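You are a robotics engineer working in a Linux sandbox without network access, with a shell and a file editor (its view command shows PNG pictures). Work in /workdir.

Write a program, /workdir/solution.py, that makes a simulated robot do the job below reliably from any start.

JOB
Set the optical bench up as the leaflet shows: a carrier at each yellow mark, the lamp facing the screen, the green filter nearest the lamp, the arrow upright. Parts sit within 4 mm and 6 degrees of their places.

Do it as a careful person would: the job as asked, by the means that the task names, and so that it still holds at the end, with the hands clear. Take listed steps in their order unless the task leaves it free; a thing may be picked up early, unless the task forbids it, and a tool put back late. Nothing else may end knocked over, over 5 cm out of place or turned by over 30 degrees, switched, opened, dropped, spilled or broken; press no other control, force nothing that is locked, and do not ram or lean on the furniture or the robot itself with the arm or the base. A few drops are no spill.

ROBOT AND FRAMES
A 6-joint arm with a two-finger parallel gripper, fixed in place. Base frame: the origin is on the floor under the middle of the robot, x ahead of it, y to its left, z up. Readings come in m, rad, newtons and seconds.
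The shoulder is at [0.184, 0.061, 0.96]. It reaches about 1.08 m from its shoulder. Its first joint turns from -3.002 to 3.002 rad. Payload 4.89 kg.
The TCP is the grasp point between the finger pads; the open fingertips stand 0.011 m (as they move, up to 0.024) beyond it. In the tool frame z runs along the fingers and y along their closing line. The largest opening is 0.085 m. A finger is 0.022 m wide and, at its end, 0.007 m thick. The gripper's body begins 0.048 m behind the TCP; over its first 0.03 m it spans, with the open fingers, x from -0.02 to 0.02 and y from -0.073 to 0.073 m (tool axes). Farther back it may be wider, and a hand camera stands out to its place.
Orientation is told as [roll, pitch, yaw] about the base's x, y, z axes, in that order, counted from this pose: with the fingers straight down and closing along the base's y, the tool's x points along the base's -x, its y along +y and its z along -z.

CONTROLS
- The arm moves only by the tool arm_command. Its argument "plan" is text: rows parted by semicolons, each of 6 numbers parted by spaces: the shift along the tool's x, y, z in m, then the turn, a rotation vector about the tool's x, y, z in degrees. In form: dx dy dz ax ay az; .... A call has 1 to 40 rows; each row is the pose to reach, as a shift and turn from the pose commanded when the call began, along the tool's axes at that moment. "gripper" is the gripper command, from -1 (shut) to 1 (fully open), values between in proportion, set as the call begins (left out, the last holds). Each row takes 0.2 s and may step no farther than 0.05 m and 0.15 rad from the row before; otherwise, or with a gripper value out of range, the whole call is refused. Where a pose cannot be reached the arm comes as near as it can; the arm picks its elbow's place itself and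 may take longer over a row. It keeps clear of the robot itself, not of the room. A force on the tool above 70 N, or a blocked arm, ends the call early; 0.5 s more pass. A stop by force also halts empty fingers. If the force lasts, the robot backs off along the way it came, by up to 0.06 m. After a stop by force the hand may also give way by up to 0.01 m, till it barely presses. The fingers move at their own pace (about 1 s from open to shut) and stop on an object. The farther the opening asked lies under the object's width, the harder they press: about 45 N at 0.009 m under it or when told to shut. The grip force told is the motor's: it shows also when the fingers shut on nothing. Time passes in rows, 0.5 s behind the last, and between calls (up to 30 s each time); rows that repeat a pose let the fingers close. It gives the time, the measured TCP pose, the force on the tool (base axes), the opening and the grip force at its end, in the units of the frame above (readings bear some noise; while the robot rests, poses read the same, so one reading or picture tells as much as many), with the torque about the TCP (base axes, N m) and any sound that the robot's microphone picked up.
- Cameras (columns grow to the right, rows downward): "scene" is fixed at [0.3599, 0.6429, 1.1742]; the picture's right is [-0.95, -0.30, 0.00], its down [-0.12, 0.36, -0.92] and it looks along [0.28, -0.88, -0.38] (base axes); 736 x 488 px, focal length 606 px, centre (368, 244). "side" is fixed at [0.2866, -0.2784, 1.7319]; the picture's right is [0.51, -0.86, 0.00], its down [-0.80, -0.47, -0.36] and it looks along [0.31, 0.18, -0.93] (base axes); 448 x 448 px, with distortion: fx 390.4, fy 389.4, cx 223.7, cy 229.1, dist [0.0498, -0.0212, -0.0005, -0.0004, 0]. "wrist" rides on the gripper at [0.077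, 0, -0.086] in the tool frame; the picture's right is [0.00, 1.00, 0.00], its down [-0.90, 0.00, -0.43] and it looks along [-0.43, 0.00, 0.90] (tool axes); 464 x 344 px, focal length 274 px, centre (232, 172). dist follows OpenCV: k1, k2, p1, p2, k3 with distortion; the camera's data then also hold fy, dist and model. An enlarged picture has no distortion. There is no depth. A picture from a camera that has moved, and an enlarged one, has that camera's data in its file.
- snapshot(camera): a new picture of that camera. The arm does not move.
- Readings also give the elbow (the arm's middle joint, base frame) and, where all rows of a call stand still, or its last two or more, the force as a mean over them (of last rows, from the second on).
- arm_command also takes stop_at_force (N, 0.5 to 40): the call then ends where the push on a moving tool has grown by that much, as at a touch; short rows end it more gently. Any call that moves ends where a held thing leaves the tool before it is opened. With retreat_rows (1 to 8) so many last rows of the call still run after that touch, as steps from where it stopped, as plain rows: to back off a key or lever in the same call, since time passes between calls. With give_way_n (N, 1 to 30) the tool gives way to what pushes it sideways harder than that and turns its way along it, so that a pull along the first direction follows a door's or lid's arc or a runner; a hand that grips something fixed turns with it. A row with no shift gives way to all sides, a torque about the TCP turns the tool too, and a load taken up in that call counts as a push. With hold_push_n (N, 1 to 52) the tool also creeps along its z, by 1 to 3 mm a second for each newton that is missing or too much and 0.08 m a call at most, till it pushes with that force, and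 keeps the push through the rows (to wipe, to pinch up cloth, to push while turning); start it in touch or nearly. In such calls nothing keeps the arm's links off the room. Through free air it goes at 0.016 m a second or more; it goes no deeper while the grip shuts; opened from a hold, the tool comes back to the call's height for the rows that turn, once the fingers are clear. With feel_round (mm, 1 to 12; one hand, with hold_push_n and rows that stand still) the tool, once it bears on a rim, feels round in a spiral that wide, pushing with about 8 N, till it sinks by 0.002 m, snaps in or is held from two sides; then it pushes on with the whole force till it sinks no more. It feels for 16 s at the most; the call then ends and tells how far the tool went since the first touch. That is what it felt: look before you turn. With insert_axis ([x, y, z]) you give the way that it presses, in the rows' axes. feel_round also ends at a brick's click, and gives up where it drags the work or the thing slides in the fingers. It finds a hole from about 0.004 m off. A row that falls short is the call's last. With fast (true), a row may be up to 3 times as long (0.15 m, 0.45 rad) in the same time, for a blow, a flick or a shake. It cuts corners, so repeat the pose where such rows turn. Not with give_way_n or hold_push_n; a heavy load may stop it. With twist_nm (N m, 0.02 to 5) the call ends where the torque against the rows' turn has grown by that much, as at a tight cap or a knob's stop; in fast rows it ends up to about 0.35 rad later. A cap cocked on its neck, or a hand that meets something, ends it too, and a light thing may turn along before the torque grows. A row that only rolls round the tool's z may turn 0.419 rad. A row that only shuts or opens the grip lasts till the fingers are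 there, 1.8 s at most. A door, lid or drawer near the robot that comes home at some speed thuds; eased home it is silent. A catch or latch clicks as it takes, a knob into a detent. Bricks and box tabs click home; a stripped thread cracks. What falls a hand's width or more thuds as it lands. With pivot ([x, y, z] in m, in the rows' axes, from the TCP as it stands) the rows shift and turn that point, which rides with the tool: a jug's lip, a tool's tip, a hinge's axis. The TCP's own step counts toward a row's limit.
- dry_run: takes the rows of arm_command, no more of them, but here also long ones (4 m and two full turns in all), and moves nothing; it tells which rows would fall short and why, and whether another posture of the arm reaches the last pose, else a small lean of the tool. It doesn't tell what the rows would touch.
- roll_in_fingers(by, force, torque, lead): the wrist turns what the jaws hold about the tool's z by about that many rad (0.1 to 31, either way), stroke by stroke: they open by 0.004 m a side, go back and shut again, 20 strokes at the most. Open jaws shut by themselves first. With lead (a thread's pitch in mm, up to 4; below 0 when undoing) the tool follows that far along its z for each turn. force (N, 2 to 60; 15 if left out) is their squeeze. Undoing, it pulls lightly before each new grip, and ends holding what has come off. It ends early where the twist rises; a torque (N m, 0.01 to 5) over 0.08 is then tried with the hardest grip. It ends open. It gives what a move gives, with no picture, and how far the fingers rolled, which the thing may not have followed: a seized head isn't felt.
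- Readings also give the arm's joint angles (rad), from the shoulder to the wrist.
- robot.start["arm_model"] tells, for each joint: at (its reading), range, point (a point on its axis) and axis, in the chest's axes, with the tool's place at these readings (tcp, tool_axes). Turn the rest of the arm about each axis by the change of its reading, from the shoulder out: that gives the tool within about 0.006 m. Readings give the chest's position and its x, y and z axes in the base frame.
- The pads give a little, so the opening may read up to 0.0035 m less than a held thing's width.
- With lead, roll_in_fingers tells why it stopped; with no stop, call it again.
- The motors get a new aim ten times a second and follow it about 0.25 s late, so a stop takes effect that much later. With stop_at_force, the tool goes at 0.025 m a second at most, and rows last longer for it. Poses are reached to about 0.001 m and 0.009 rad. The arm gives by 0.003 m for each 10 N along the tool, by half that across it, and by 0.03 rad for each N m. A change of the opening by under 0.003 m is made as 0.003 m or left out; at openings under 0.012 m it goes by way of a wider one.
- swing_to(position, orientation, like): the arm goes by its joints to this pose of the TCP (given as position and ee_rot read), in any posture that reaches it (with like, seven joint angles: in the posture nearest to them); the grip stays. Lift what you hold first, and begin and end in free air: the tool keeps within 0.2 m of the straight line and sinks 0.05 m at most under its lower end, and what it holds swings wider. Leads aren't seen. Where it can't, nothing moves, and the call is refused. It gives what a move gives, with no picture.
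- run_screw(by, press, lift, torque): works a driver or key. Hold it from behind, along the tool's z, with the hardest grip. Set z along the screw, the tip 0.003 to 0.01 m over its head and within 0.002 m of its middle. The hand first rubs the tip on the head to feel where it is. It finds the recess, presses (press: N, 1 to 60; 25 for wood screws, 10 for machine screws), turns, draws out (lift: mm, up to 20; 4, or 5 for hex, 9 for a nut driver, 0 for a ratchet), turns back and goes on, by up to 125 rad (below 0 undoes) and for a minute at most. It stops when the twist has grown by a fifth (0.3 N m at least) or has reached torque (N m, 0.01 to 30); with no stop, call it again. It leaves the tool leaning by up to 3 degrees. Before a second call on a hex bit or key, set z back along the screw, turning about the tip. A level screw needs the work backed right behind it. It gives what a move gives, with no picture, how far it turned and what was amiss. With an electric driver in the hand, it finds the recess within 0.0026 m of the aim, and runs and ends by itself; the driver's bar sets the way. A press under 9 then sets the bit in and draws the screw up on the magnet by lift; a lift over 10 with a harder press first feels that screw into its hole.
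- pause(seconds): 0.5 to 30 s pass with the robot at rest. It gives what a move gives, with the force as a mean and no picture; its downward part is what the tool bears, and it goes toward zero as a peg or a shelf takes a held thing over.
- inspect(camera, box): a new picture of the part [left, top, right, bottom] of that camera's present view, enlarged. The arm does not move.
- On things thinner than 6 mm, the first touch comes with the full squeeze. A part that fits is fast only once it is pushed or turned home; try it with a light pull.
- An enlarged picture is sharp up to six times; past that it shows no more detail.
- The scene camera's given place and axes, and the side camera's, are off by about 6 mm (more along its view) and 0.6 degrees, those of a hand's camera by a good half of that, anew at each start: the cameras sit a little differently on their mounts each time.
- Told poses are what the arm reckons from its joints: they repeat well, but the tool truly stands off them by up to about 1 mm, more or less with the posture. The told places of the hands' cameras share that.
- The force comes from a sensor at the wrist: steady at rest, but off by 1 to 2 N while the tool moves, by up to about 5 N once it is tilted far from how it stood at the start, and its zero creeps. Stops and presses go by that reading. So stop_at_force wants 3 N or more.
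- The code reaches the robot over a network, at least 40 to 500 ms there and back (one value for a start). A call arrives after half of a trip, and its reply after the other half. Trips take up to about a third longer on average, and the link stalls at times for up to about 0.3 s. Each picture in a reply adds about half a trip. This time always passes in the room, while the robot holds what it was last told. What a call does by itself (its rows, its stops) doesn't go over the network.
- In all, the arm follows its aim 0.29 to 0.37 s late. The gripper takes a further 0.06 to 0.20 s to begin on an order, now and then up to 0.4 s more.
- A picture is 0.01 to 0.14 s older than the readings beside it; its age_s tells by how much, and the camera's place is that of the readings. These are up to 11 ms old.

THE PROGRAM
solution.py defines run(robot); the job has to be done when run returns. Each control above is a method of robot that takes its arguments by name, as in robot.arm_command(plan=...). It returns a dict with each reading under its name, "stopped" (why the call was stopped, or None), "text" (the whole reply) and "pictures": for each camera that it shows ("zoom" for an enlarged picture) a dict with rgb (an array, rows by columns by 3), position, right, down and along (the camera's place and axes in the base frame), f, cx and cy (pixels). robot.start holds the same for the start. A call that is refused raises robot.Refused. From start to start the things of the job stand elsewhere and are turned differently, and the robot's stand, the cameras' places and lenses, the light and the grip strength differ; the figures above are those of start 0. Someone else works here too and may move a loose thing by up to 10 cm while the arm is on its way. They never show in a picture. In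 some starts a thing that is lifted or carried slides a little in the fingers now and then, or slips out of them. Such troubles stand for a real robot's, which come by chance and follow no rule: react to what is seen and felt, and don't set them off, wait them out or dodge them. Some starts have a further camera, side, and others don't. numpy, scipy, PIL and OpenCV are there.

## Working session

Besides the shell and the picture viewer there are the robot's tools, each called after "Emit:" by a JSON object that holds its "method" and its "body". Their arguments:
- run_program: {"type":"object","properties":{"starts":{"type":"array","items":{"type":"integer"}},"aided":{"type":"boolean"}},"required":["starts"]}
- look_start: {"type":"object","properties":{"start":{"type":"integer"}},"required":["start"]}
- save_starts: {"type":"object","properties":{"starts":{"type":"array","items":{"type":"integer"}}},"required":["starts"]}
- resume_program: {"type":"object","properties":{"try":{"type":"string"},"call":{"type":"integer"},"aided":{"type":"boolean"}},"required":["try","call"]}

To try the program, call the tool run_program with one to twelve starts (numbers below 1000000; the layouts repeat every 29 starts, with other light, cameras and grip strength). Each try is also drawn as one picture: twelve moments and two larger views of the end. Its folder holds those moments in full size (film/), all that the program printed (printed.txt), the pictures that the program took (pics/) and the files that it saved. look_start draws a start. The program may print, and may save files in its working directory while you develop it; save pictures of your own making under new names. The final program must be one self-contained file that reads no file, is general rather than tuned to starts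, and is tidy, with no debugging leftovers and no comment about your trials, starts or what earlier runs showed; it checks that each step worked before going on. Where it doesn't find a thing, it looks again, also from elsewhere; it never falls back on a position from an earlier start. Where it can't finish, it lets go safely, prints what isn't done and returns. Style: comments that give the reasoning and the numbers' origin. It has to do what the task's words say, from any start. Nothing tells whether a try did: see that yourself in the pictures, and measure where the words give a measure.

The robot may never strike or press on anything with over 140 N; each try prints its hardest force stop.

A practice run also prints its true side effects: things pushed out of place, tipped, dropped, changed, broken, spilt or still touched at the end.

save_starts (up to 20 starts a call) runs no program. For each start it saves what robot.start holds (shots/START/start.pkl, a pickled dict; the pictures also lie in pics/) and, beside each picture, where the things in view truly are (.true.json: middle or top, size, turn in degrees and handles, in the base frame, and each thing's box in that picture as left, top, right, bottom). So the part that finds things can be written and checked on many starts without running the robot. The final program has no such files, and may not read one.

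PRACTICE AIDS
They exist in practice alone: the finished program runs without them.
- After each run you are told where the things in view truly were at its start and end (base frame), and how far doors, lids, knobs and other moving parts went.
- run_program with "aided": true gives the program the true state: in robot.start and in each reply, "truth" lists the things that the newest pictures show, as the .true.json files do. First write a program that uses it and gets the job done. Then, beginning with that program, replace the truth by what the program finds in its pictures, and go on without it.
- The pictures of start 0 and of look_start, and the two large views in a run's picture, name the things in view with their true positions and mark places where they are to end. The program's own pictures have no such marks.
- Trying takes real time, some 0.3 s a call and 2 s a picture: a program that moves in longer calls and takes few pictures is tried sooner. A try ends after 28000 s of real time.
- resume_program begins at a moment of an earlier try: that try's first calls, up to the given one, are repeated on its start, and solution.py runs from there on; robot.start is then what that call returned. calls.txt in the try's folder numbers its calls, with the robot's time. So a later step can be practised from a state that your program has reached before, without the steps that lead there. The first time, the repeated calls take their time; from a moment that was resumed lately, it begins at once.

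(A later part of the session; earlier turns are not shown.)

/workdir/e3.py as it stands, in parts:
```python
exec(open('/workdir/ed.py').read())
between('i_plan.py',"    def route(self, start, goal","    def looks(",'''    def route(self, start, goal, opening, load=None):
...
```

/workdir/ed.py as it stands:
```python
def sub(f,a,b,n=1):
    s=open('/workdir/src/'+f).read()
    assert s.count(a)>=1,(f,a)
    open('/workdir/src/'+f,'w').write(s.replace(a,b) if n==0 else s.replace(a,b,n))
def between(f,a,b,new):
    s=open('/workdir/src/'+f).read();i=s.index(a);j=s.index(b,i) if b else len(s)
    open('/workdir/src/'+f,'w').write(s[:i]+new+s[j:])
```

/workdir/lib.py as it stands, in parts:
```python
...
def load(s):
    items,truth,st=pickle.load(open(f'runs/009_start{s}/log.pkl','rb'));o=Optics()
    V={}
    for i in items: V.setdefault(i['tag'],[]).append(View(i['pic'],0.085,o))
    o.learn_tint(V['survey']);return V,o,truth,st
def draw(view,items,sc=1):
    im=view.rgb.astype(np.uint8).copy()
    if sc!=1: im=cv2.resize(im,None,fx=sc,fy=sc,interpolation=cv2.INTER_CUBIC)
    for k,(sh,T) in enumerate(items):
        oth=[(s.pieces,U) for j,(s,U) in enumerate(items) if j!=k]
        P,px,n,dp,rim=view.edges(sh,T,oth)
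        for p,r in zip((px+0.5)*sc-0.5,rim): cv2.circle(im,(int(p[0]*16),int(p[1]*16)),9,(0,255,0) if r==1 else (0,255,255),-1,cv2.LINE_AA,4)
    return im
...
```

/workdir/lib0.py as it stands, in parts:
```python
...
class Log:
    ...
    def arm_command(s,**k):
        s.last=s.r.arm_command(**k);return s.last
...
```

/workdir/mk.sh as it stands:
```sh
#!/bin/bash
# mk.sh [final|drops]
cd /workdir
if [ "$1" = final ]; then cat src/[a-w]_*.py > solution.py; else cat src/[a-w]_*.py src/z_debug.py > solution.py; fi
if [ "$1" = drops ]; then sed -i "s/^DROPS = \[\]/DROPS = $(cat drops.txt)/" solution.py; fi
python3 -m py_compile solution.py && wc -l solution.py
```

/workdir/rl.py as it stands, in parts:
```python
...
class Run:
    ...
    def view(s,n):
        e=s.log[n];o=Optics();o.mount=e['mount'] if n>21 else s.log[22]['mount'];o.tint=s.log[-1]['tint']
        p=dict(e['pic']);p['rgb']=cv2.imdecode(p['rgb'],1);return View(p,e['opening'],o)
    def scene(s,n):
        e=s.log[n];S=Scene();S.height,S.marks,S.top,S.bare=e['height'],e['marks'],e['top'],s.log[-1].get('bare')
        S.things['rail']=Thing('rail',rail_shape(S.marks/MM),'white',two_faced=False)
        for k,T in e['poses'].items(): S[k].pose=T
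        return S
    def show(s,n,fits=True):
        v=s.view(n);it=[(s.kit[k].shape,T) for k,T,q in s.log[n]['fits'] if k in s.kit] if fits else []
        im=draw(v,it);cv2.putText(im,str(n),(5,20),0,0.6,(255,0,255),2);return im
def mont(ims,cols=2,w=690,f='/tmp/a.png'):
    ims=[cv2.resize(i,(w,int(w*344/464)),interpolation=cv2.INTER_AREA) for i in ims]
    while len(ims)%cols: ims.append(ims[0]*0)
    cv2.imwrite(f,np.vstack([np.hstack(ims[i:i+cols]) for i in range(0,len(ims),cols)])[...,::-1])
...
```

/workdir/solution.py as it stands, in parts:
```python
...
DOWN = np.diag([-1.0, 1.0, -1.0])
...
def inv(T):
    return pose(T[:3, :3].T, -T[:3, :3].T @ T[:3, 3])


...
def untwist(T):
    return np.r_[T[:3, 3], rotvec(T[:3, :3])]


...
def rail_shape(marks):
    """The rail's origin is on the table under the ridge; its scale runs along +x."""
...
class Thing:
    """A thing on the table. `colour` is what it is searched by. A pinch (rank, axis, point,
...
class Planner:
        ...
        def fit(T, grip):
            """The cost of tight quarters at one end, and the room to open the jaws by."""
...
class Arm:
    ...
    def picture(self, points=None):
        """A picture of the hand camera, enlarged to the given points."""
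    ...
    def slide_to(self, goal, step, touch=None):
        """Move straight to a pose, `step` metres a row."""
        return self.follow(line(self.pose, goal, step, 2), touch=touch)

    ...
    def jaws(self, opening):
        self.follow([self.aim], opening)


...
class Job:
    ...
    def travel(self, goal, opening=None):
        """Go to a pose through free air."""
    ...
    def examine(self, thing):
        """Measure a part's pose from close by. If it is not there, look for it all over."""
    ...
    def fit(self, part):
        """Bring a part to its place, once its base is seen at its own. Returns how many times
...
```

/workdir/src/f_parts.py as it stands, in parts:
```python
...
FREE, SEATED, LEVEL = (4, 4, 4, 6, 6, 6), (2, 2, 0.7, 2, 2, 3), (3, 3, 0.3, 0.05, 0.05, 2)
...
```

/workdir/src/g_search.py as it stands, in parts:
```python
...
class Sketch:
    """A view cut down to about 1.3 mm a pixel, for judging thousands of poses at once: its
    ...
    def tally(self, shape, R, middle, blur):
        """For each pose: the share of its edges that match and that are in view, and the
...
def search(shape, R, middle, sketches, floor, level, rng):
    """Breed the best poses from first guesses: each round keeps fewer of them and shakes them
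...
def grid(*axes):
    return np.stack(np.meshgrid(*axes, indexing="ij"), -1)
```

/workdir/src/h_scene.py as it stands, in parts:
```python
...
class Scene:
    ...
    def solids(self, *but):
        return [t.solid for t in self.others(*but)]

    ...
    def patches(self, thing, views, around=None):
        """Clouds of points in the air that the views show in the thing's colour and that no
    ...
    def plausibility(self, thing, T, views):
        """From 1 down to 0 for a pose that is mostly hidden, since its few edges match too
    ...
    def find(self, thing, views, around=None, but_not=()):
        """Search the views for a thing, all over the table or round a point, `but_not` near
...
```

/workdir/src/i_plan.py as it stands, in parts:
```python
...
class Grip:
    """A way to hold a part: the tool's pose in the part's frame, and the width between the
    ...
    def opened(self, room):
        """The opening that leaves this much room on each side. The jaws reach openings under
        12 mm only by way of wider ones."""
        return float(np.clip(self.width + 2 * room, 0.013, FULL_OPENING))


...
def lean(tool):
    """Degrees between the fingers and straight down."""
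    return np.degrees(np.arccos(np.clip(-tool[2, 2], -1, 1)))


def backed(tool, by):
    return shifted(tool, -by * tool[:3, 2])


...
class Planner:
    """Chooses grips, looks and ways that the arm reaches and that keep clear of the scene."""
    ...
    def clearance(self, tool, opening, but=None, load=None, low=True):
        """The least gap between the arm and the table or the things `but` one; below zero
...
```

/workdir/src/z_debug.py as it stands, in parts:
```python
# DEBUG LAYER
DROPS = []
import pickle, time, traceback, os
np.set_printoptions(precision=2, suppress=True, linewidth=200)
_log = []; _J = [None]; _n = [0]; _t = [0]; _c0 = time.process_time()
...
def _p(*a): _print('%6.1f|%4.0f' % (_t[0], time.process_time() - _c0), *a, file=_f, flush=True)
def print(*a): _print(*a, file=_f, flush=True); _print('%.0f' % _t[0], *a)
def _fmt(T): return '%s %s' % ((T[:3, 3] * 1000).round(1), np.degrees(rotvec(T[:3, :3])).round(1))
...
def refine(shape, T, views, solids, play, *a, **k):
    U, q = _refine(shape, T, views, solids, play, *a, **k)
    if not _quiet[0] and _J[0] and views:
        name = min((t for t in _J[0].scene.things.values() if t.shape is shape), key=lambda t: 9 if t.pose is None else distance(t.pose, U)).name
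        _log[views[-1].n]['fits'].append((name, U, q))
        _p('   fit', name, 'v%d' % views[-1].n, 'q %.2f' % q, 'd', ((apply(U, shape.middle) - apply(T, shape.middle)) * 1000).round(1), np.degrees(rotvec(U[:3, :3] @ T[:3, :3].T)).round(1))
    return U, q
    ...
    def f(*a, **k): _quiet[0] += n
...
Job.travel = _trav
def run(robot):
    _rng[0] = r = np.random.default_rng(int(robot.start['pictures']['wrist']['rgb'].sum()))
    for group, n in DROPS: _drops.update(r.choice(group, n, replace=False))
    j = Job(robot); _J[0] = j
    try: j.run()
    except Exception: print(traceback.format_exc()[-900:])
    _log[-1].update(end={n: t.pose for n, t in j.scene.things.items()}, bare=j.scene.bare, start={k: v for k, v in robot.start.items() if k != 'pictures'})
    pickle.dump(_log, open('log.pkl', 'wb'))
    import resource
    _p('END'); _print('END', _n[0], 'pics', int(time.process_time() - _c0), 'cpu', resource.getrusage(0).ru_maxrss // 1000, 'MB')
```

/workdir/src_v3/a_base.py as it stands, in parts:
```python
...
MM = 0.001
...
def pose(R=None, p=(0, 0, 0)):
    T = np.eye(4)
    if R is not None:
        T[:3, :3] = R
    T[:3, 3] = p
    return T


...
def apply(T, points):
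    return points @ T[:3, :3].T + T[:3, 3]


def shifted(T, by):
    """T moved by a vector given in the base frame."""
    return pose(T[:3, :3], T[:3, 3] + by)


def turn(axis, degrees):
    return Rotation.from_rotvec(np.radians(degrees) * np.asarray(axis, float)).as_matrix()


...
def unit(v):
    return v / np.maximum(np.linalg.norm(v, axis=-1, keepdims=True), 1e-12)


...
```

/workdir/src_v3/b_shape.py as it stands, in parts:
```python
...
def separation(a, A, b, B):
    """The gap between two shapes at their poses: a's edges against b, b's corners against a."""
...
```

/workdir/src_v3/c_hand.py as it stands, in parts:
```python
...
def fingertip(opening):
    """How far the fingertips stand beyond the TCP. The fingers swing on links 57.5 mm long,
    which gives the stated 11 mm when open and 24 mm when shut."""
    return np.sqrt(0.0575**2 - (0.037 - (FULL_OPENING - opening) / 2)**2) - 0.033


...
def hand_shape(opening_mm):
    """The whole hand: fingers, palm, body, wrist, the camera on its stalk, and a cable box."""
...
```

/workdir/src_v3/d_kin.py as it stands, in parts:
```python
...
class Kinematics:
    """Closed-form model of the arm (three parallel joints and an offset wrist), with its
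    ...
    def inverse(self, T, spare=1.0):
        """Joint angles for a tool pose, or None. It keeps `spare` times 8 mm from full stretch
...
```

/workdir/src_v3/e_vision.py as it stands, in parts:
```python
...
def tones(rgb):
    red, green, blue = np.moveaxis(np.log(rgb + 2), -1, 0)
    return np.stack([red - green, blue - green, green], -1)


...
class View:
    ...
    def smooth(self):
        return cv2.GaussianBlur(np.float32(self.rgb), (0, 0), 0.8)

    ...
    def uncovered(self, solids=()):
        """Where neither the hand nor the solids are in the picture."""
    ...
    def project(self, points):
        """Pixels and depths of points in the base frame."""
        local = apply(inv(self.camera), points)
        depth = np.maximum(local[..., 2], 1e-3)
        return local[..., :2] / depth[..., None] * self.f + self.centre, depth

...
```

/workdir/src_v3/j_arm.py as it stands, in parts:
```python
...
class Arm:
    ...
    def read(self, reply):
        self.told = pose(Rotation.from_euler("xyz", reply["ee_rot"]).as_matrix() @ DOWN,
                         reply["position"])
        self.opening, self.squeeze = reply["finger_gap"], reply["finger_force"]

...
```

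View /tmp/a.png

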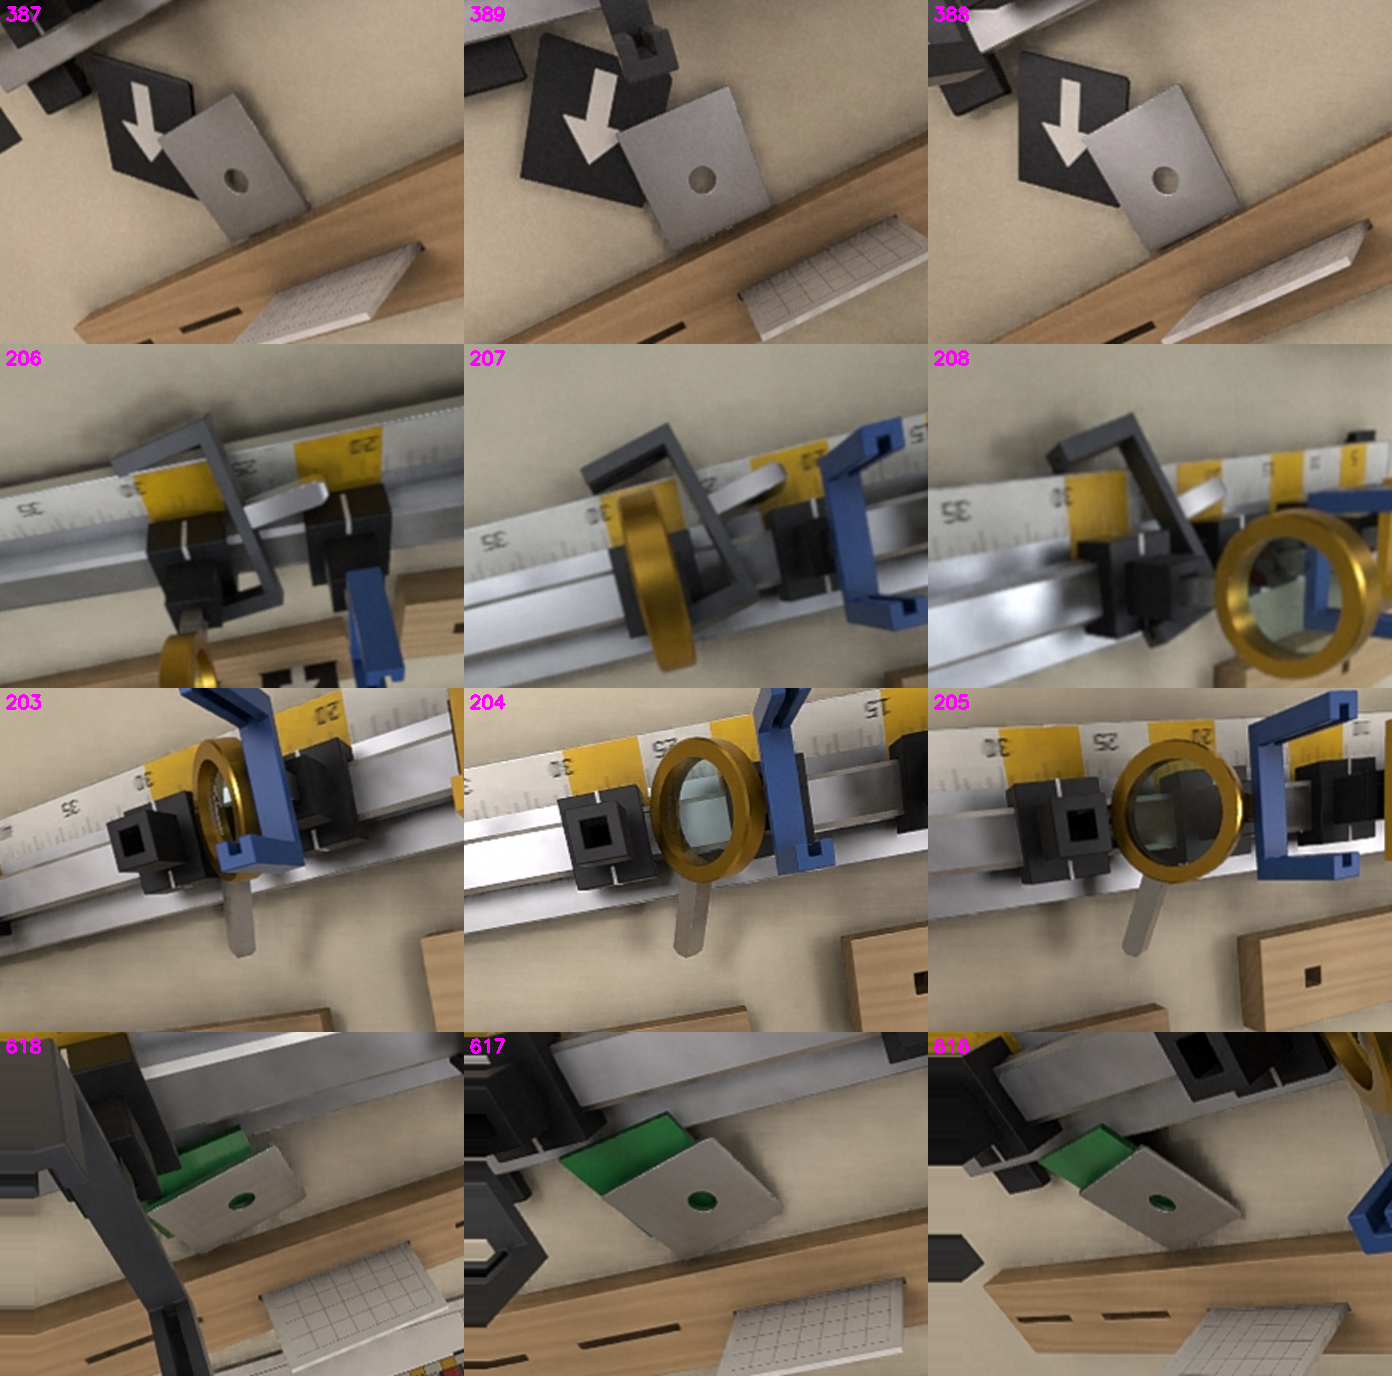

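```bash
cd /workdir && cat > tt.py <<'EOF'
exec(open('rl.py').read().split("if __name__")[0])
def tone_at(R,ns,p,r=0.012):
    for n in ns:
        v=R.view(n);P=np.array(p)+grid(np.linspace(-r,r,5),np.linspace(-r,r,5),[0]).reshape(-1,3)
        px,d=v.project(P)
        if (px>3).all() and (px<v.size-3).all() and v.uncovered()[px[:,1].astype(int),px[:,0].astype(int)].all():
            t=tones(v.smooth())-np.r_[v.optics.tint,0];tb=np.abs(t[...,:2]).max(2)<0.03;t[...,2]-=np.percentile(t[...,2][tb],75)
            print(n,np.median(t[px[:,1].astype(int),px[:,0].astype(int)],0).round(3),end=' | ')
    print()
R=Run('runs/014_start324');tone_at(R,range(373,390),[0.848,-0.311,0.743])
R=Run('runs/014_start331');tone_at(R,range(602,619),[0.823,-0.287,0.751])
for s,n in ((324,173),(324,305),(333,374)):
    print(s);import subprocess
EOF
python3 tt.py; sed -n 205,222p runs/014_start324/log.txt | cut -c1-200; sed -n 386,402p runs/014_start324/log.txt | cut -c1-200;  sed -n 408,440p runs/014_start333/log.txt | cut -c1-200
```

```text
376 [-0.014  0.086 -0.494] | 381 [-0.024  0.108 -0.546] | 382 [-0.034  0.104 -0.442] | 383 [-0.036  0.108 -0.371] | 384 [-0.032  0.102 -0.356] | 387 [-0.031  0.095 -0.343] | 388 [-0.051  0.127 -0.071] | 389 [-0.044  0.132 -0.273] | 
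605 [ 0.007  0.026 -0.624] | 610 [-0.002  0.045 -0.629] | 611 [-0.011  0.052 -0.558] | 612 [-0.011  0.064 -0.517] | 613 [-0.017  0.063 -0.567] | 616 [-0.001  0.034 -0.553] | 617 [-0.001  0.047 -0.416] | 618 [ 0.01   0.036 -0.466] | 
324
324
333
 899.4| 181   plan 2.6 rank 0.0 w 59 lean 29 38 room 0.008 0.008 direct +0
 902.8| 182    jaws 75.1 -> 75.1 0N [-2.3, -0.7, -2.4]
 909.9| 182    fit double frame v174 q 0.85 d [ 0.1 -0.1 -0.1] [-0.  -0.1  0.1]
 913.5| 182    fit double frame v175 q 0.84 d [ 0.  -0.1  0.1] [ 0.   0.2 -0. ]
 913.5| 182    settle [ 0.4  0.  -0.4] [ 0.1 -0.   0.2]
 915.7| 182    jaws 50.1 -> 59.2 19N [0.4, 0.3, 1.1]
 918.7| 183    held v176 q 0.86 [-0.  -0.1  0.5] [-0.1 -0.1  0.1] 
double frame: no free way
 921.8| 184    jaws 50.1 -> 59.2 19N [-1.7, 0.0, 0.4]
double frame: no free way
 923.2| 184    jaws 50.1 -> 59.2 19N [-1.6, -0.2, 0.6]
double frame: no free way
 924.6| 184    jaws 50.1 -> 59.2 19N [-1.4, -0.3, 0.8]
double frame: no free way
 926.4| 185    jaws 67.1 -> 66.8 0N [-1.1, -0.3, 0.8]
 946.0| 187   find double frame v179 0.61 ([0.6817, -0.0152, 0.7544], 90)
 946.0| 187    fit double frame v179 q 0.76 d [-0.  0. -0.] [0.1 0.  0. ]
 993.7| 190   gone lamp
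1614.4| 284   plan 8.2 rank 5.4 w 56 lean 15 15 room 0.008 0.008 VIA [636.  334.2 742.3] [ -29.6  110.4 -110.4]
1629.3| 284    jaws 72.0 -> 72.0 0N [-1.0, 0.2, -0.8]
1634.1| 284    fit arrow v306 q 0.91 d [ 0.  -0.4 -0. ] [ 0.  -0.1 -0. ]
1637.8| 284    fit arrow v307 q 0.88 d [ 0.1 -0.1 -0. ] [ 0.1 -0.2 -0. ]
1637.8| 284    settle [0.1 0.2 0.3] [-0.1  0.3 -0.1]
1640.6| 284    jaws 47.0 -> 56.0 21N [-0.6, -0.8, 1.2]
1643.6| 285    held v308 q 0.80 [-0.1  0.2  0.1] [ 0.2 -0.2  0.2] 
arrow: no free way
1646.1| 285    jaws 47.0 -> 56.0 21N [0.0, -0.9, -0.2]
arrow: no free way
1647.3| 285    jaws 47.0 -> 56.0 20N [-0.2, -0.8, 0.0]
arrow: no free way
1649.0| 286    jaws 47.0 -> 56.0 20N [-0.2, -1.0, -0.2]
arrow: no free way
1650.8| 286    jaws 64.0 -> 64.7 0N [0.0, -0.9, -0.1]
1662.8| 288   find arrow v311 0.89 ([0.8225, -0.3404, 0.7422], 90)
1662.8| 288    fit arrow v311 q 0.93 d [-0. -0.  0.] [ 0. -0. -0.]
1782.5| 342   plan 8.5 rank 5.4 w 56 lean 17 15 room 0.008 0.008 VIA [604.  365.8 742.5] [-87.8 -23.5  23.5]
1800.6| 343    jaws 72.0 -> 72.4 0N [0.3, -0.1, 0.5]
1804.6| 343    fit arrow v375 q 0.87 d [-0.3  0.   0.1] [ 0.  -0.1 -0. ]
1807.9| 343    fit arrow v376 q 0.83 d [ 0.5 -0.  -0.2] [ 0.  -0.  -0.1]
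1807.9| 343    settle [0.6 0.5 0. ] [ 0.   0.2 -0.2]
1810.3| 343    jaws 47.0 -> 56.0 28N [0.3, 0.8, 0.2]
1813.3| 343    held v377 q 0.77 [-0.3  0.1  0.8] [-0.1 -0.1  0.1] 
arrow: no free way
1815.5| 344    jaws 47.0 -> 56.0 28N [0.1, 1.1, -0.3]
arrow: no free way
1816.7| 344    jaws 47.0 -> 56.0 28N [-0.2, 0.9, -0.3]
arrow: no free way
1817.9| 344    jaws 47.0 -> 56.0 28N [0.0, 0.6, -0.2]
arrow: no free way
1819.5| 344    jaws 64.0 -> 64.4 0N [0.2, 1.2, -0.2]
1829.9| 346   find arrow v380 0.59 ([0.7471, 0.0646, 0.7645], 89)
1829.9| 346    fit arrow v380 q 0.80 d [-0.   0.  -0.1] [ 0.1 -0.1 -0.1]
1885.9| 349   find arrow v397 0.70 ([0.7471, 0.0648, 0.7645], 89)
1885.9| 349    fit arrow v397 q 0.80 d [-0.  0. -0.] [-0.1  0.1 -0. ]
1885.9| 349 == double frame
1895.9| 350   find double frame v400 0.75 ([0.7005, 0.0601, 0.8239], 0)
1895.9| 350    fit double frame v400 q 0.82 d [-0.  0. -0.] [ 0.   0.  -0.1]
1895.9| 350   mis 0.10 [ 0.2  0.  -0.3] [ 0.1  0.2 -0.4]
1895.9| 365   plan 8.7 rank 5.4 w 56 lean 28 38 room 0.008 0.008 VIA [604.  365.8 742.5] [-87.8 -23.5  23.5]
1912.9| 365    jaws 72.0 -> 72.4 0N [0.9, 0.3, 0.8]
1917.4| 365    fit arrow v401 q 0.85 d [ 0.1 -0.2  0. ] [ 0.1 -0.   0. ]
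1920.6| 365    fit arrow v402 q 0.86 d [ 0.2  0.1 -0.1] [0.  0.  0.1]
1920.6| 365    settle [0.2 0.2 0.7] [-0.   0.1  0.3]
1923.2| 365    jaws 47.0 -> 56.0 29N [0.3, 1.1, 0.6]
1926.1| 366    held v403 q 0.87 [ 0.1 -0.1 -0.5] [-0.2  0.1 -0.4] 
1933.2| 367    held v404 q 0.87 [ 0.1 -0.1 -0.5] [-0.1  0.1 -0.4] 
1938.0| 367    STOP stopped in row 16: F [0.1, 0.6, 1.5] []
1939.5| 367    jaws 72.0 -> 72.1 0N [-0.2, 0.7, 0.5]
```

```bash
cd /workdir && python3 - <<'EOF'
exec(open('rl.py').read().split("if __name__")[0])
ims=[]
for s,ns in ((324,(170,176,301)),(324,(308,310,311)),(331,(535,536,537)),(333,(321,364,365))):
    R=Run('runs/014_start%d'%s);ims+=[R.show(n,False) for n in ns]
mont(ims,3,464)
EOF
```

```text
(no output)
```

View /tmp/a.png

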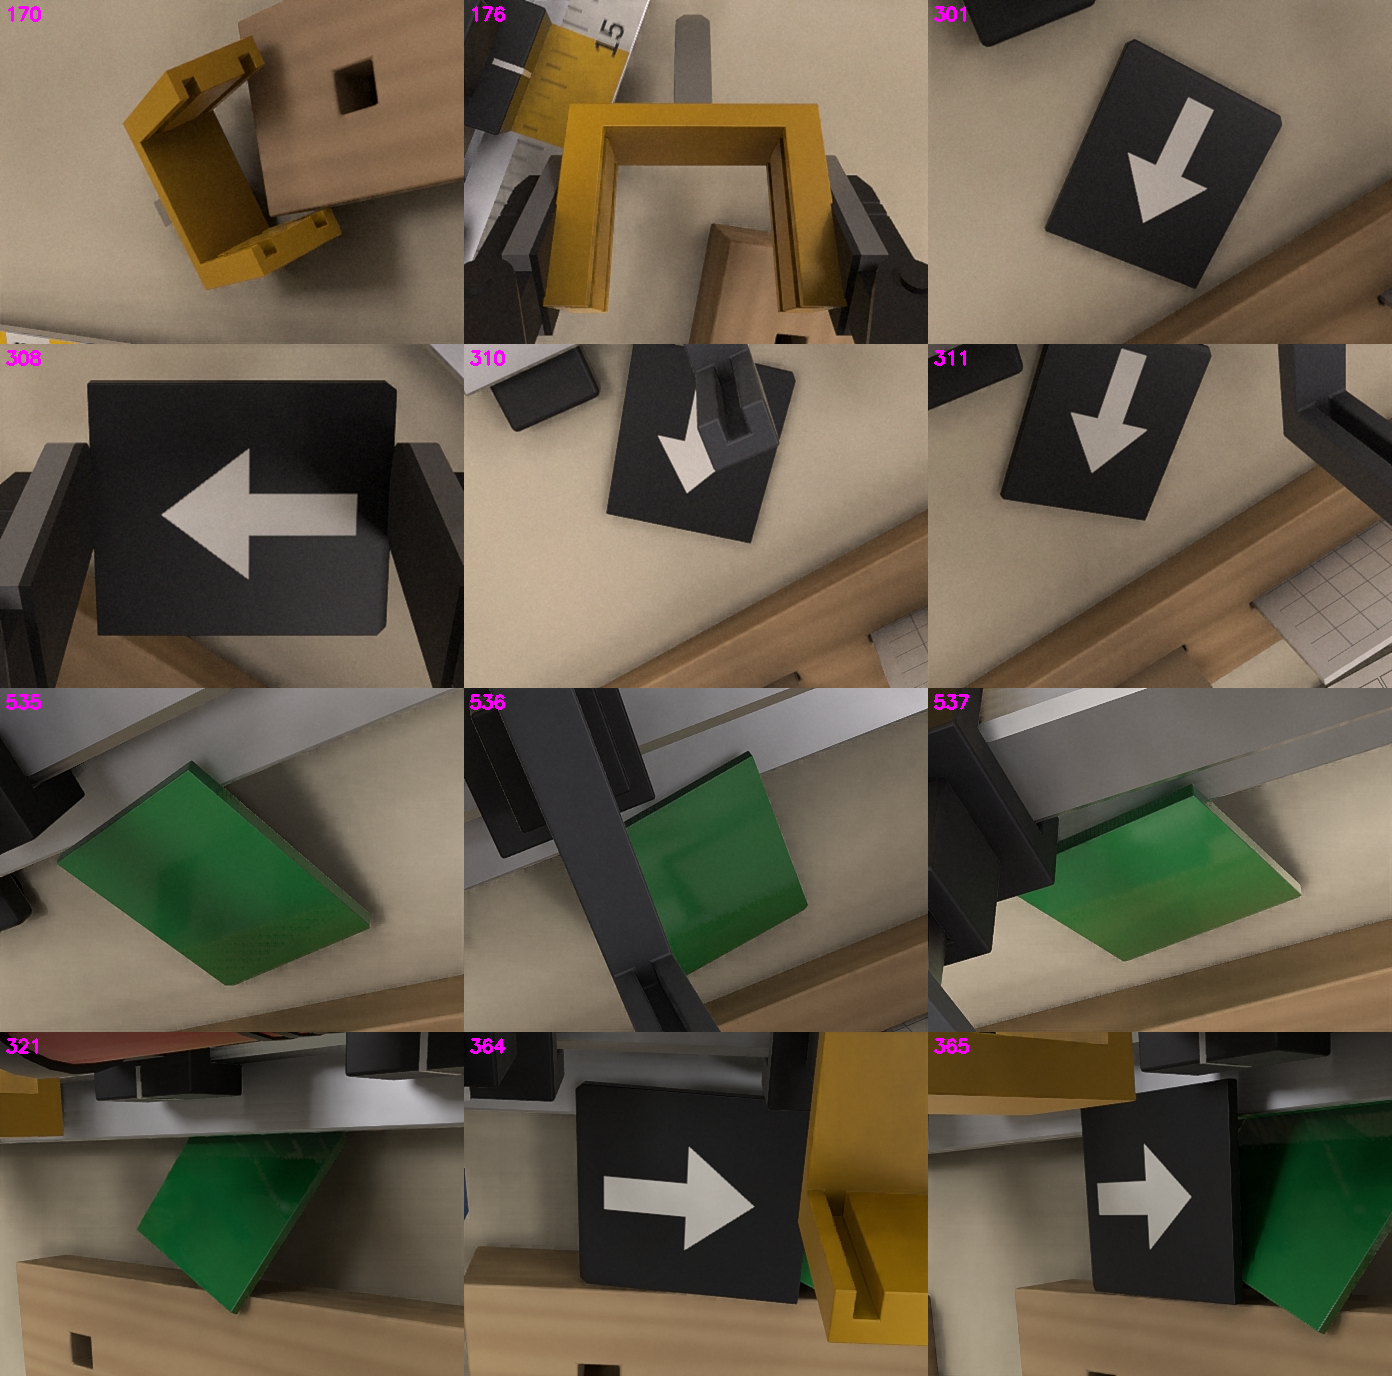

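```bash
cd /workdir && grep -n "NO PLAN" -B3 runs/014_start324/log.txt | head -8 | cut -c1-150; cat > tt.py <<'EOF'
exec(open('rl.py').read().split("if __name__")[0])
def dense(thing):
    w,_,h=np.ptp(thing.shape.corners,axis=0)
    P=[(X,np.array([0,0,z]),w+.0002) for z in np.linspace(0.005,h-0.005,7)]+[(Z,np.array([x,0,h/2]),h) for x in np.linspace(0.005-w/2,w/2-0.005,7)]
    P+=[(Y,np.array([x,0,z]),0.003) for x in (0.006-w/2,0,w/2-0.006) for z in (0.006,h/2,h-0.006)]
    for axis,point,width in P:
        hand=hand_shape(round(width/MM)+4);sq=unit(np.cross(axis,X if abs(axis@X)<.5 else Y))
        for deg,sign in itertools.product(np.arange(0,360,7.5),(1,-1)):
            z=turn(axis,deg)@sq;R=np.column_stack([np.cross(sign*axis,z),sign*axis,z])
            if (thing.pose[:3,:3]@z)[2]>-0.47: continue
            for bite in (7,4,2):
                tool=pose(R,point+z*(bite*MM-fingertip(width)))
                if separation(hand,tool,thing.shape,np.eye(4))>1.2*MM: yield Grip(tool,point,width,bite)
for s,n,name in ((331,541,'filter'),(333,325,'filter'),(333,369,'arrow'),(324,332,'arrow')):
    R=Run('runs/014_start%d'%s);S=R.scene(n);K=Kinematics(R.log[-1]['start']);P=Planner(K,S);f=S[name]
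    C=collections.defaultdict(list)
    for g in dense(f):
        tool=f.pose@g.tool
        if K.inverse(tool) is None: continue
        st=[(tool,g.width),(tool,g.opened(.003))]+[(backed(tool,b),g.opened(.003)) for b in (.012,.027,.05)]+[(shifted(tool,b*Z),g.width) for b in (.02,.05)]
        cs=[]
        for at,o in st:
            cs.append(P.clearance(at,o,but=f))
            if cs[-1]<0.001: break
        k=sum(c>=0.001 for c in cs)
        if k>=2: C[k,round(g.width*1000),g.rank].append((round(lean(tool)),round(min(cs[:k])*1000,1),tuple((g.point*1000).round().astype(int)[[0,2]].tolist())))
    print(s,name,f.pose[2,:3].round(2))
    for k in sorted(C): print('  ',k,len(C[k]),sorted(C[k],key=lambda x:-x[1])[:4])
EOF
python3 tt.py | sed 's/np.float64//g'
```

```text
406-1746.5| 293   find double frame v331 0.76 ([0.7617, -0.0181, 0.8233], 0)
407-1746.5| 293    fit double frame v331 q 0.86 d [ 0. -0. -0.] [-0. -0. -0.]
408-1746.5| 293   mis 0.19 [-0.6 -0.1 -0.5] [0.2 0.2 0. ]
409:1746.5| 332   NO PLAN
--
414-1802.2| 334   find double frame v337 0.78 ([0.7616, -0.0182, 0.8234], 0)
415-1802.2| 334    fit double frame v337 q 0.88 d [ 0. -0. -0.] [-0.1 -0.  -0. ]
416-1802.2| 334   mis 0.13 [-0.5 -0.  -0.3] [0.2 0.1 0. ]
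331 filter [ 0.05 -0.94  0.34]
   (np.int64(4), 50, 4) 1 [(20, (1.1), (0, 20))]
   (np.int64(7), 50, 2) 3 [(20, (5.0), (0, 28)), (13, (1.7), (0, 13)), (13, (1.0), (0, 20))]
   (np.int64(7), 50, 4) 1 [(20, (3.8), (0, 28))]
333 filter [-0.16 -0.93  0.33]
333 arrow [ 0.   -0.99  0.14]
   (np.int64(4), 56, 2) 2 [(46, (1.4), (-13, 28)), (46, (1.4), (-13, 28))]
   (np.int64(5), 56, 2) 2 [(17, (1.0), (-7, 28)), (17, (1.0), (-7, 28))]
   (np.int64(6), 56, 2) 10 [(24, (2.5), (-7, 28)), (24, (2.5), (-7, 28)), (31, (1.8), (-7, 28)), (31, (1.8), (-7, 28))]
324 arrow [-0.   -1.   -0.01]
   (np.int64(7), 50, 2) 1 [(0, (1.3), (0, 43))]
```

```bash
cd /workdir && cat > t22.py <<'EOF'
# true poses of lost parts from the known middle, and what the pipeline makes of them
exec(open('rl.py').read().split("if __name__")[0])
CASES=[(324,389,'aperture',[0.848,-0.310,0.7435]),(327,208,'wide frame',[0.58,-0.107,0.7745]),(327,508,'filter',[0.603,0.020,0.8795]),(331,205,'lens',[0.7755,-0.129,0.7925]),(331,618,'aperture',[0.8225,-0.285,0.7515])]
out={};ims=[]
for s,n,name,mid in CASES:
    R=Run('runs/014_start%d'%s);S=R.scene(n);t=S[name];t.pose=None;V=[R.view(k) for k in range(n-16,n+1)];mid=np.array(mid);rng=np.random.default_rng(0)
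    sk=[Sketch(v,mid,[]) for v in V];Rr=Rotation.random(8000,rng).as_matrix();M=mid+rng.normal(size=(8000,3))*0.002
    def edge_only(shape,R,middle,sketches,blur):
        e,es,c,a=sum(s.tally(shape,R,middle,blur) for s in sketches);return e/(es+0.3)*np.exp(-0.5*(np.linalg.norm(middle-mid,axis=1)/0.006)**2)
    keep=likeness;likeness=edge_only
    Rb,Mb=search(t.shape,Rr,M,sk,S.height,False,rng);likeness=keep
    fits=[refine(t.shape,pose(a,b-a@t.shape.middle),V,S.solids(t),FREE,blurs=(3,2,1.3,.8,.5)) for a,b in zip(Rb,Mb)]
    T,q=max(fits,key=lambda f:f[1]);out[s,n,name]=T
    cl=S.patches(t,V)
    t.pose=T;U,sc=S.find(t,V);t.pose=T;U2,sc2=S.find(t,V,t.middle);t.pose=None
    print(s,name,'q %.2f'%q,apply(T,t.shape.middle),'score all %.2f around %.2f'%(sc,sc2),'plaus %.2f'%S.plausibility(t,T,V),'clouds',[(len(c),int(1000*np.linalg.norm(c.mean(0)-mid))) for c in cl])
    for v in V[-3:]:
        px,d=v.project(mid);r=int(0.075*v.f/d);im=draw(v,[(t.shape,T)],3);im=cv2.getRectSubPix(im,(int(r*6*464/344),6*r),tuple(map(float,px*3)));ims.append(im)
pickle.dump(out,open('lost.pkl','wb'));mont(ims,3,400)
EOF
python3 t22.py
```

```text
324 aperture q 0.20 [ 0.8664 -0.3263  0.7702] score all 0.29 around 0.16 plaus 1.00 clouds [(229, 260), (153, 606), (95, 466), (52, 388), (51, 265), (28, 186), (25, 341), (17, 343), (14, 101), (14, 450)]
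327 wide frame q 0.58 [ 0.5808 -0.1063  0.7751] score all 0.43 around 0.43 plaus 1.00 clouds [(14239, 444), (911, 576), (561, 557), (210, 645), (174, 41), (154, 587), (132, 182), (45, 171), (45, 517), (44, 33)]
327 filter q 0.54 [0.6031 0.0203 0.8798] score all 0.31 around 0.38 plaus 1.00 clouds []
331 lens q 0.62 [ 0.762  -0.1372  0.7861] score all 0.43 around 0.48 plaus 1.00 clouds [(2351, 510), (79, 122), (67, 192), (59, 200), (53, 63), (46, 63), (42, 128), (21, 39), (20, 192), (19, 114)]
331 aperture q 0.31 [ 0.833  -0.2806  0.7657] score all 0.14 around 0.13 plaus 1.00 clouds [(526, 246), (63, 586), (44, 326), (26, 432), (26, 314), (25, 98), (22, 216), (17, 442), (17, 270), (13, 449)]
```

View /tmp/a.png

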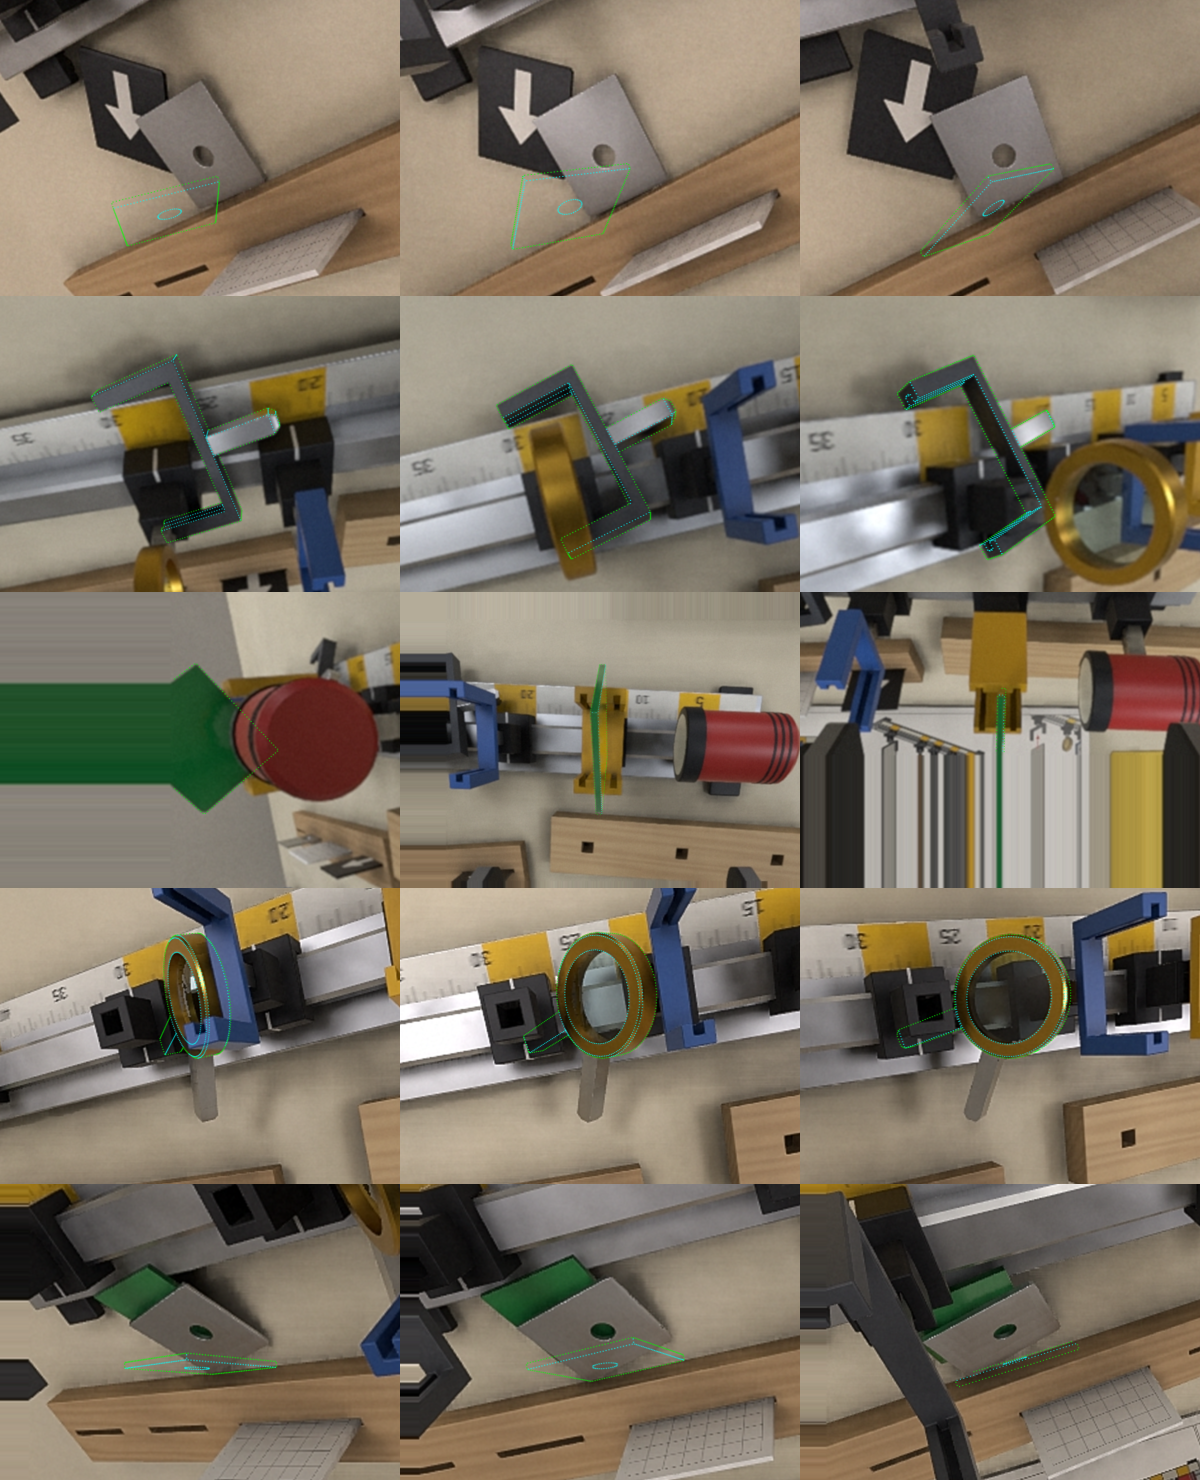

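```bash
cd /workdir && head -5 runs/014_start333/calls.txt | cut -c1-200; awk '$0 ~ /15(3[5-9]|4[0-9])\.[0-9]/' runs/014_start333/calls.txt | cut -c1-160 | head; ls runs/014_start333 | head; du -sh runs; df -h /workdir | tail -1
```

```text
1 7.0 s arm_command
2 7.2 s inspect
3 9.8 s arm_command
4 10.1 s inspect
5 12.7 s arm_command
741 1538.4 s arm_command
742 1538.7 s inspect
743 1542.1 s arm_command
744 1542.3 s inspect
calls.txt
film
film.png
log.pkl
log.txt
pics
printed.txt
solution.py
3.7G	runs
/dev/vda        252G  5.3G   76G   7% /
```

```bash
cd /workdir && cat > e4.py <<'EOF'
exec(open('/workdir/ed.py').read())
between('z_debug.py',"def run(robot):\n",None,'''def _resume(robot):
    import json
    d, n, code = json.load(open('/workdir/resume.json'))
    log = pickle.load(open('/workdir/runs/%s/log.pkl' % d, 'rb')); e = log[n]
    class Proxy: pass
    p = Proxy(); pic = dict(log[0]['pic']); pic['rgb'] = cv2.imdecode(pic['rgb'], 1)
    p.start = dict(log[-1]['start'], pictures={'wrist': pic})
    j = Job(p); _J[0] = j; j.arm.robot = robot; S = j.scene
    j.arm.read(robot.pause(seconds=0.5)); j.arm.aim = j.arm.pose
    j.arm.optics.mount, j.arm.optics.tint = e['mount'], e['tint']
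    S.height, S.marks, S.top, S.bare = e['height'], e['marks'], e['top'], log[-1]['bare']
    S.things['rail'] = Thing('rail', rail_shape(S.marks / MM), 'white', two_faced=False)
    for k, T in e['poses'].items(): S[k].pose = T
    return j, code, p.start
def run(robot):
    if RESUME: j, code, start = _resume(robot)
    else:
        _rng[0] = r = np.random.default_rng(int(robot.start['pictures']['wrist']['rgb'].sum()))
        for group, n in DROPS: _drops.update(r.choice(group, n, replace=False))
        j = Job(robot); _J[0] = j; code = 'j.run()'; start = robot.start
    try: exec(code, dict(globals(), j=j, S=j.scene, arm=j.arm, robot=robot))
    except Exception: print(traceback.format_exc()[-900:])
    _log[-1].update(end={n: t.pose for n, t in j.scene.things.items()}, bare=j.scene.bare, start={k: v for k, v in start.items() if k != 'pictures'})
    pickle.dump(_log, open('log.pkl', 'wb'))
    import resource
    _p('END'); _print('END', _n[0], 'pics', int(time.process_time() - _c0), 'cpu', resource.getrusage(0).ru_maxrss // 1000, 'MB')
''')
sub('z_debug.py',"DROPS = []\n","DROPS = []\nRESUME = False\n")
EOF
python3 e4.py; sed -i 's#^python3 -m#if [ "$1" = resume ]; then sed -i "s/^RESUME = False/RESUME = True/" solution.py; fi\npython3 -m#' mk.sh
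cat > res.py <<'EOF'
# res.py run view code-file  -> writes resume.json, prints the call number
import sys,json
d,n=sys.argv[1],int(sys.argv[2]);code=open(sys.argv[3]).read() if sys.argv[3].endswith('.py') else sys.argv[3]
json.dump([d,n,code],open('/workdir/resume.json','w'))
calls=[l.split() for l in open(f'/workdir/runs/{d}/calls.txt')]
print('call',[c for c in calls if c[-1]=='inspect'][n-1])
EOF
cat > x1.py <<'EOF'
f=S['filter'];P=j.planner
j.examine(f)
# press on the face and drag towards the rack
n=f.pose[:3,1]*np.sign(f.pose[2,1]);c=f.middle+0.0015*n
way=S['rail'].pose[:3,1];print('way',way,'mid',c)
best=None
for yaw in range(0,360,30):
  for tilt in (0,15,30):
    for a in range(0,360,45):
      R=turn(Z,a)@turn(X,tilt)@turn(Z,yaw-a)@DOWN
      tool=pose(R,c+0.002*Z-R[:,2]*fingertip(0))
      if P.model.inverse(tool) is None: continue
      g=min(P.clearance(T,0,but=f) for T in (tool,backed(tool,.05),shifted(tool,0.035*way+0.012*Z)))
      if best is None or g-tilt*1e-4>best[0]: best=g-tilt*1e-4,tool
tool=best[1];print(best[0],lean(tool))
j.travel(backed(tool,0.05),0.013);arm.jaws(0);print(arm.opening)
arm.slide_to(backed(tool,0.008),0.005,5)
print(arm.slide_to(backed(tool,-0.01),0.001,3),_fmt(inv(tool)@arm.pose))
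arm.picture()
rows=[untwist(inv(arm.aim)@shifted(arm.aim,way*k*0.002)) for k in range(1,19)]
r=robot.arm_command(plan='; '.join(' '.join('%.5f'%v for v in row) for row in rows),hold_push_n=4);print(r['text']);arm.read(r);arm.aim=arm.pose
print(_fmt(inv(tool)@arm.pose));arm.picture()
arm.slide_to(backed(arm.pose,0.05),0.008)
j.examine(f);print(_fmt(f.pose))
print(j.fit(f))
EOF
./mk.sh resume; python3 res.py 014_start333 322 x1.py
```

```text
2132 solution.py
call ['740', '1534.6', 's', 'inspect']
```

Emit:
{"method": "resume_program", "body": {"try": "014_start333", "call": 740}}

```text
start 333: the program ran to its end; ended at 1831 s after 134 calls; force stops 0; side effects: ob filter is still touched; picture: runs/015_start333/film.png
truly, at the start (base frame, m): bench rail middle [0.696, -0.061, 0.757], turned -90.0 degrees; rail carrier middle [0.594, -0.1, 0.762], turned -75.0 degrees; rail carrier middle [0.561, -0.23, 0.762], turned 75.0 degrees; rail carrier middle [0.588, -0.315, 0.762], turned 115.0 degrees; rail carrier middle [0.683, -0.407, 0.762], turned 30.0 degrees; rail carrier middle [0.618, -0.534, 0.762], turned 14.0 degrees; single frame middle [0.803, 0.185, 0.784], turned -91.0 degrees; bench lamp middle [0.891, -0.027, 0.756], turned -177.0 degrees; mounted lens middle [0.8, 0.003, 0.791], turned -91.0 degrees; wide frame middle [0.564, 0.23, 0.784], turned -76.0 degrees; double frame middle [0.566, -0.006, 0.754], turned -60.0 degrees; arrow target middle [0.802, -0.146, 0.771], turned -92.0 degrees; picture screen middle [0.798, -0.241, 0.773], turned -92.0 degrees; aperture plate middle [0.795, -0.336, 0.771], turned -92.0 degrees; colour filter middle [0.794, -0.416, 0.771], turned -92.0 degrees; plate holder middle [0.798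, -0.281, 0.748], turned -92.0 degrees
truly, at the end (base frame, m): bench rail middle [0.696, -0.061, 0.757], turned -90.0 degrees; rail carrier middle [0.7, 0.139, 0.784], turned -90.0 degrees; rail carrier middle [0.701, 0.059, 0.784], turned -91.0 degrees; rail carrier middle [0.7, -0.021, 0.784], turned 90.0 degrees; rail carrier middle [0.7, -0.091, 0.784], turned 90.0 degrees; rail carrier middle [0.698, -0.24, 0.784], turned -90.0 degrees; single frame middle [0.7, -0.02, 0.823], turned 180.0 degrees; bench lamp middle [0.7, 0.137, 0.828], turned 0.0 degrees; mounted lens middle [0.7, -0.091, 0.83], turned 0.0 degrees; wide frame middle [0.698, -0.24, 0.823], turned 179.0 degrees; double frame middle [0.701, 0.059, 0.823], turned 179.0 degrees; arrow target middle [0.805, -0.146, 0.771], turned -92.0 degrees; picture screen middle [0.8, -0.241, 0.773], turned -92.0 degrees; aperture plate middle [0.797, -0.336, 0.771], turned -92.0 degrees; colour filter middle [0.765, 0.051, 0.799], turned 67.0 degrees; post holder middle [0.834, 0.095, 0.752], turned -85.0 degrees
1544 way [ 1.   -0.01  0.  ] mid [0.74 0.07 0.76]
1544 -0.0015864384394980472 29.999999999999993
1554 0.0
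1558 False [-0.3  0.4 -4. ] [-0.2 -0.1  0.1]
1558 t: 1563.3
position: [0.7917, 0.0655, 0.7818]
ee_rot: [0.529, 0.0, 1.569]
contact_force: [-3.5, 1.2, 9.7]
ft_torque: [-0.2, -0.05, 0.17]
finger_gap: 0.0
finger_force: 22.9
joint angles: [-0.08, 1.117, 0.0, 0.724, 1.314, 1.609, -1.639]
elbow: [0.4411, -0.0239, 1.1461]
joints allow a turn about the tool's z of: [4.712, -1.396]
chest position: [-0.0004, 0.0001, 0.96]
chest axes: [[1.0, 0.0, 0.0003], [0.0, 1.0, 0.0], [-0.0003, 0.0, 1.0]]
1563 [  0.1 -29.2 -21. ] [-0.3 -0.1  0.1]
1655 [757.3  78.8 745.9] [67.4 33.  64.1]
1707 filter: no free way
1770 filter: no free way
1830 filter: no free way
1830 None
END 58 pics 83 cpu 490 MB
```

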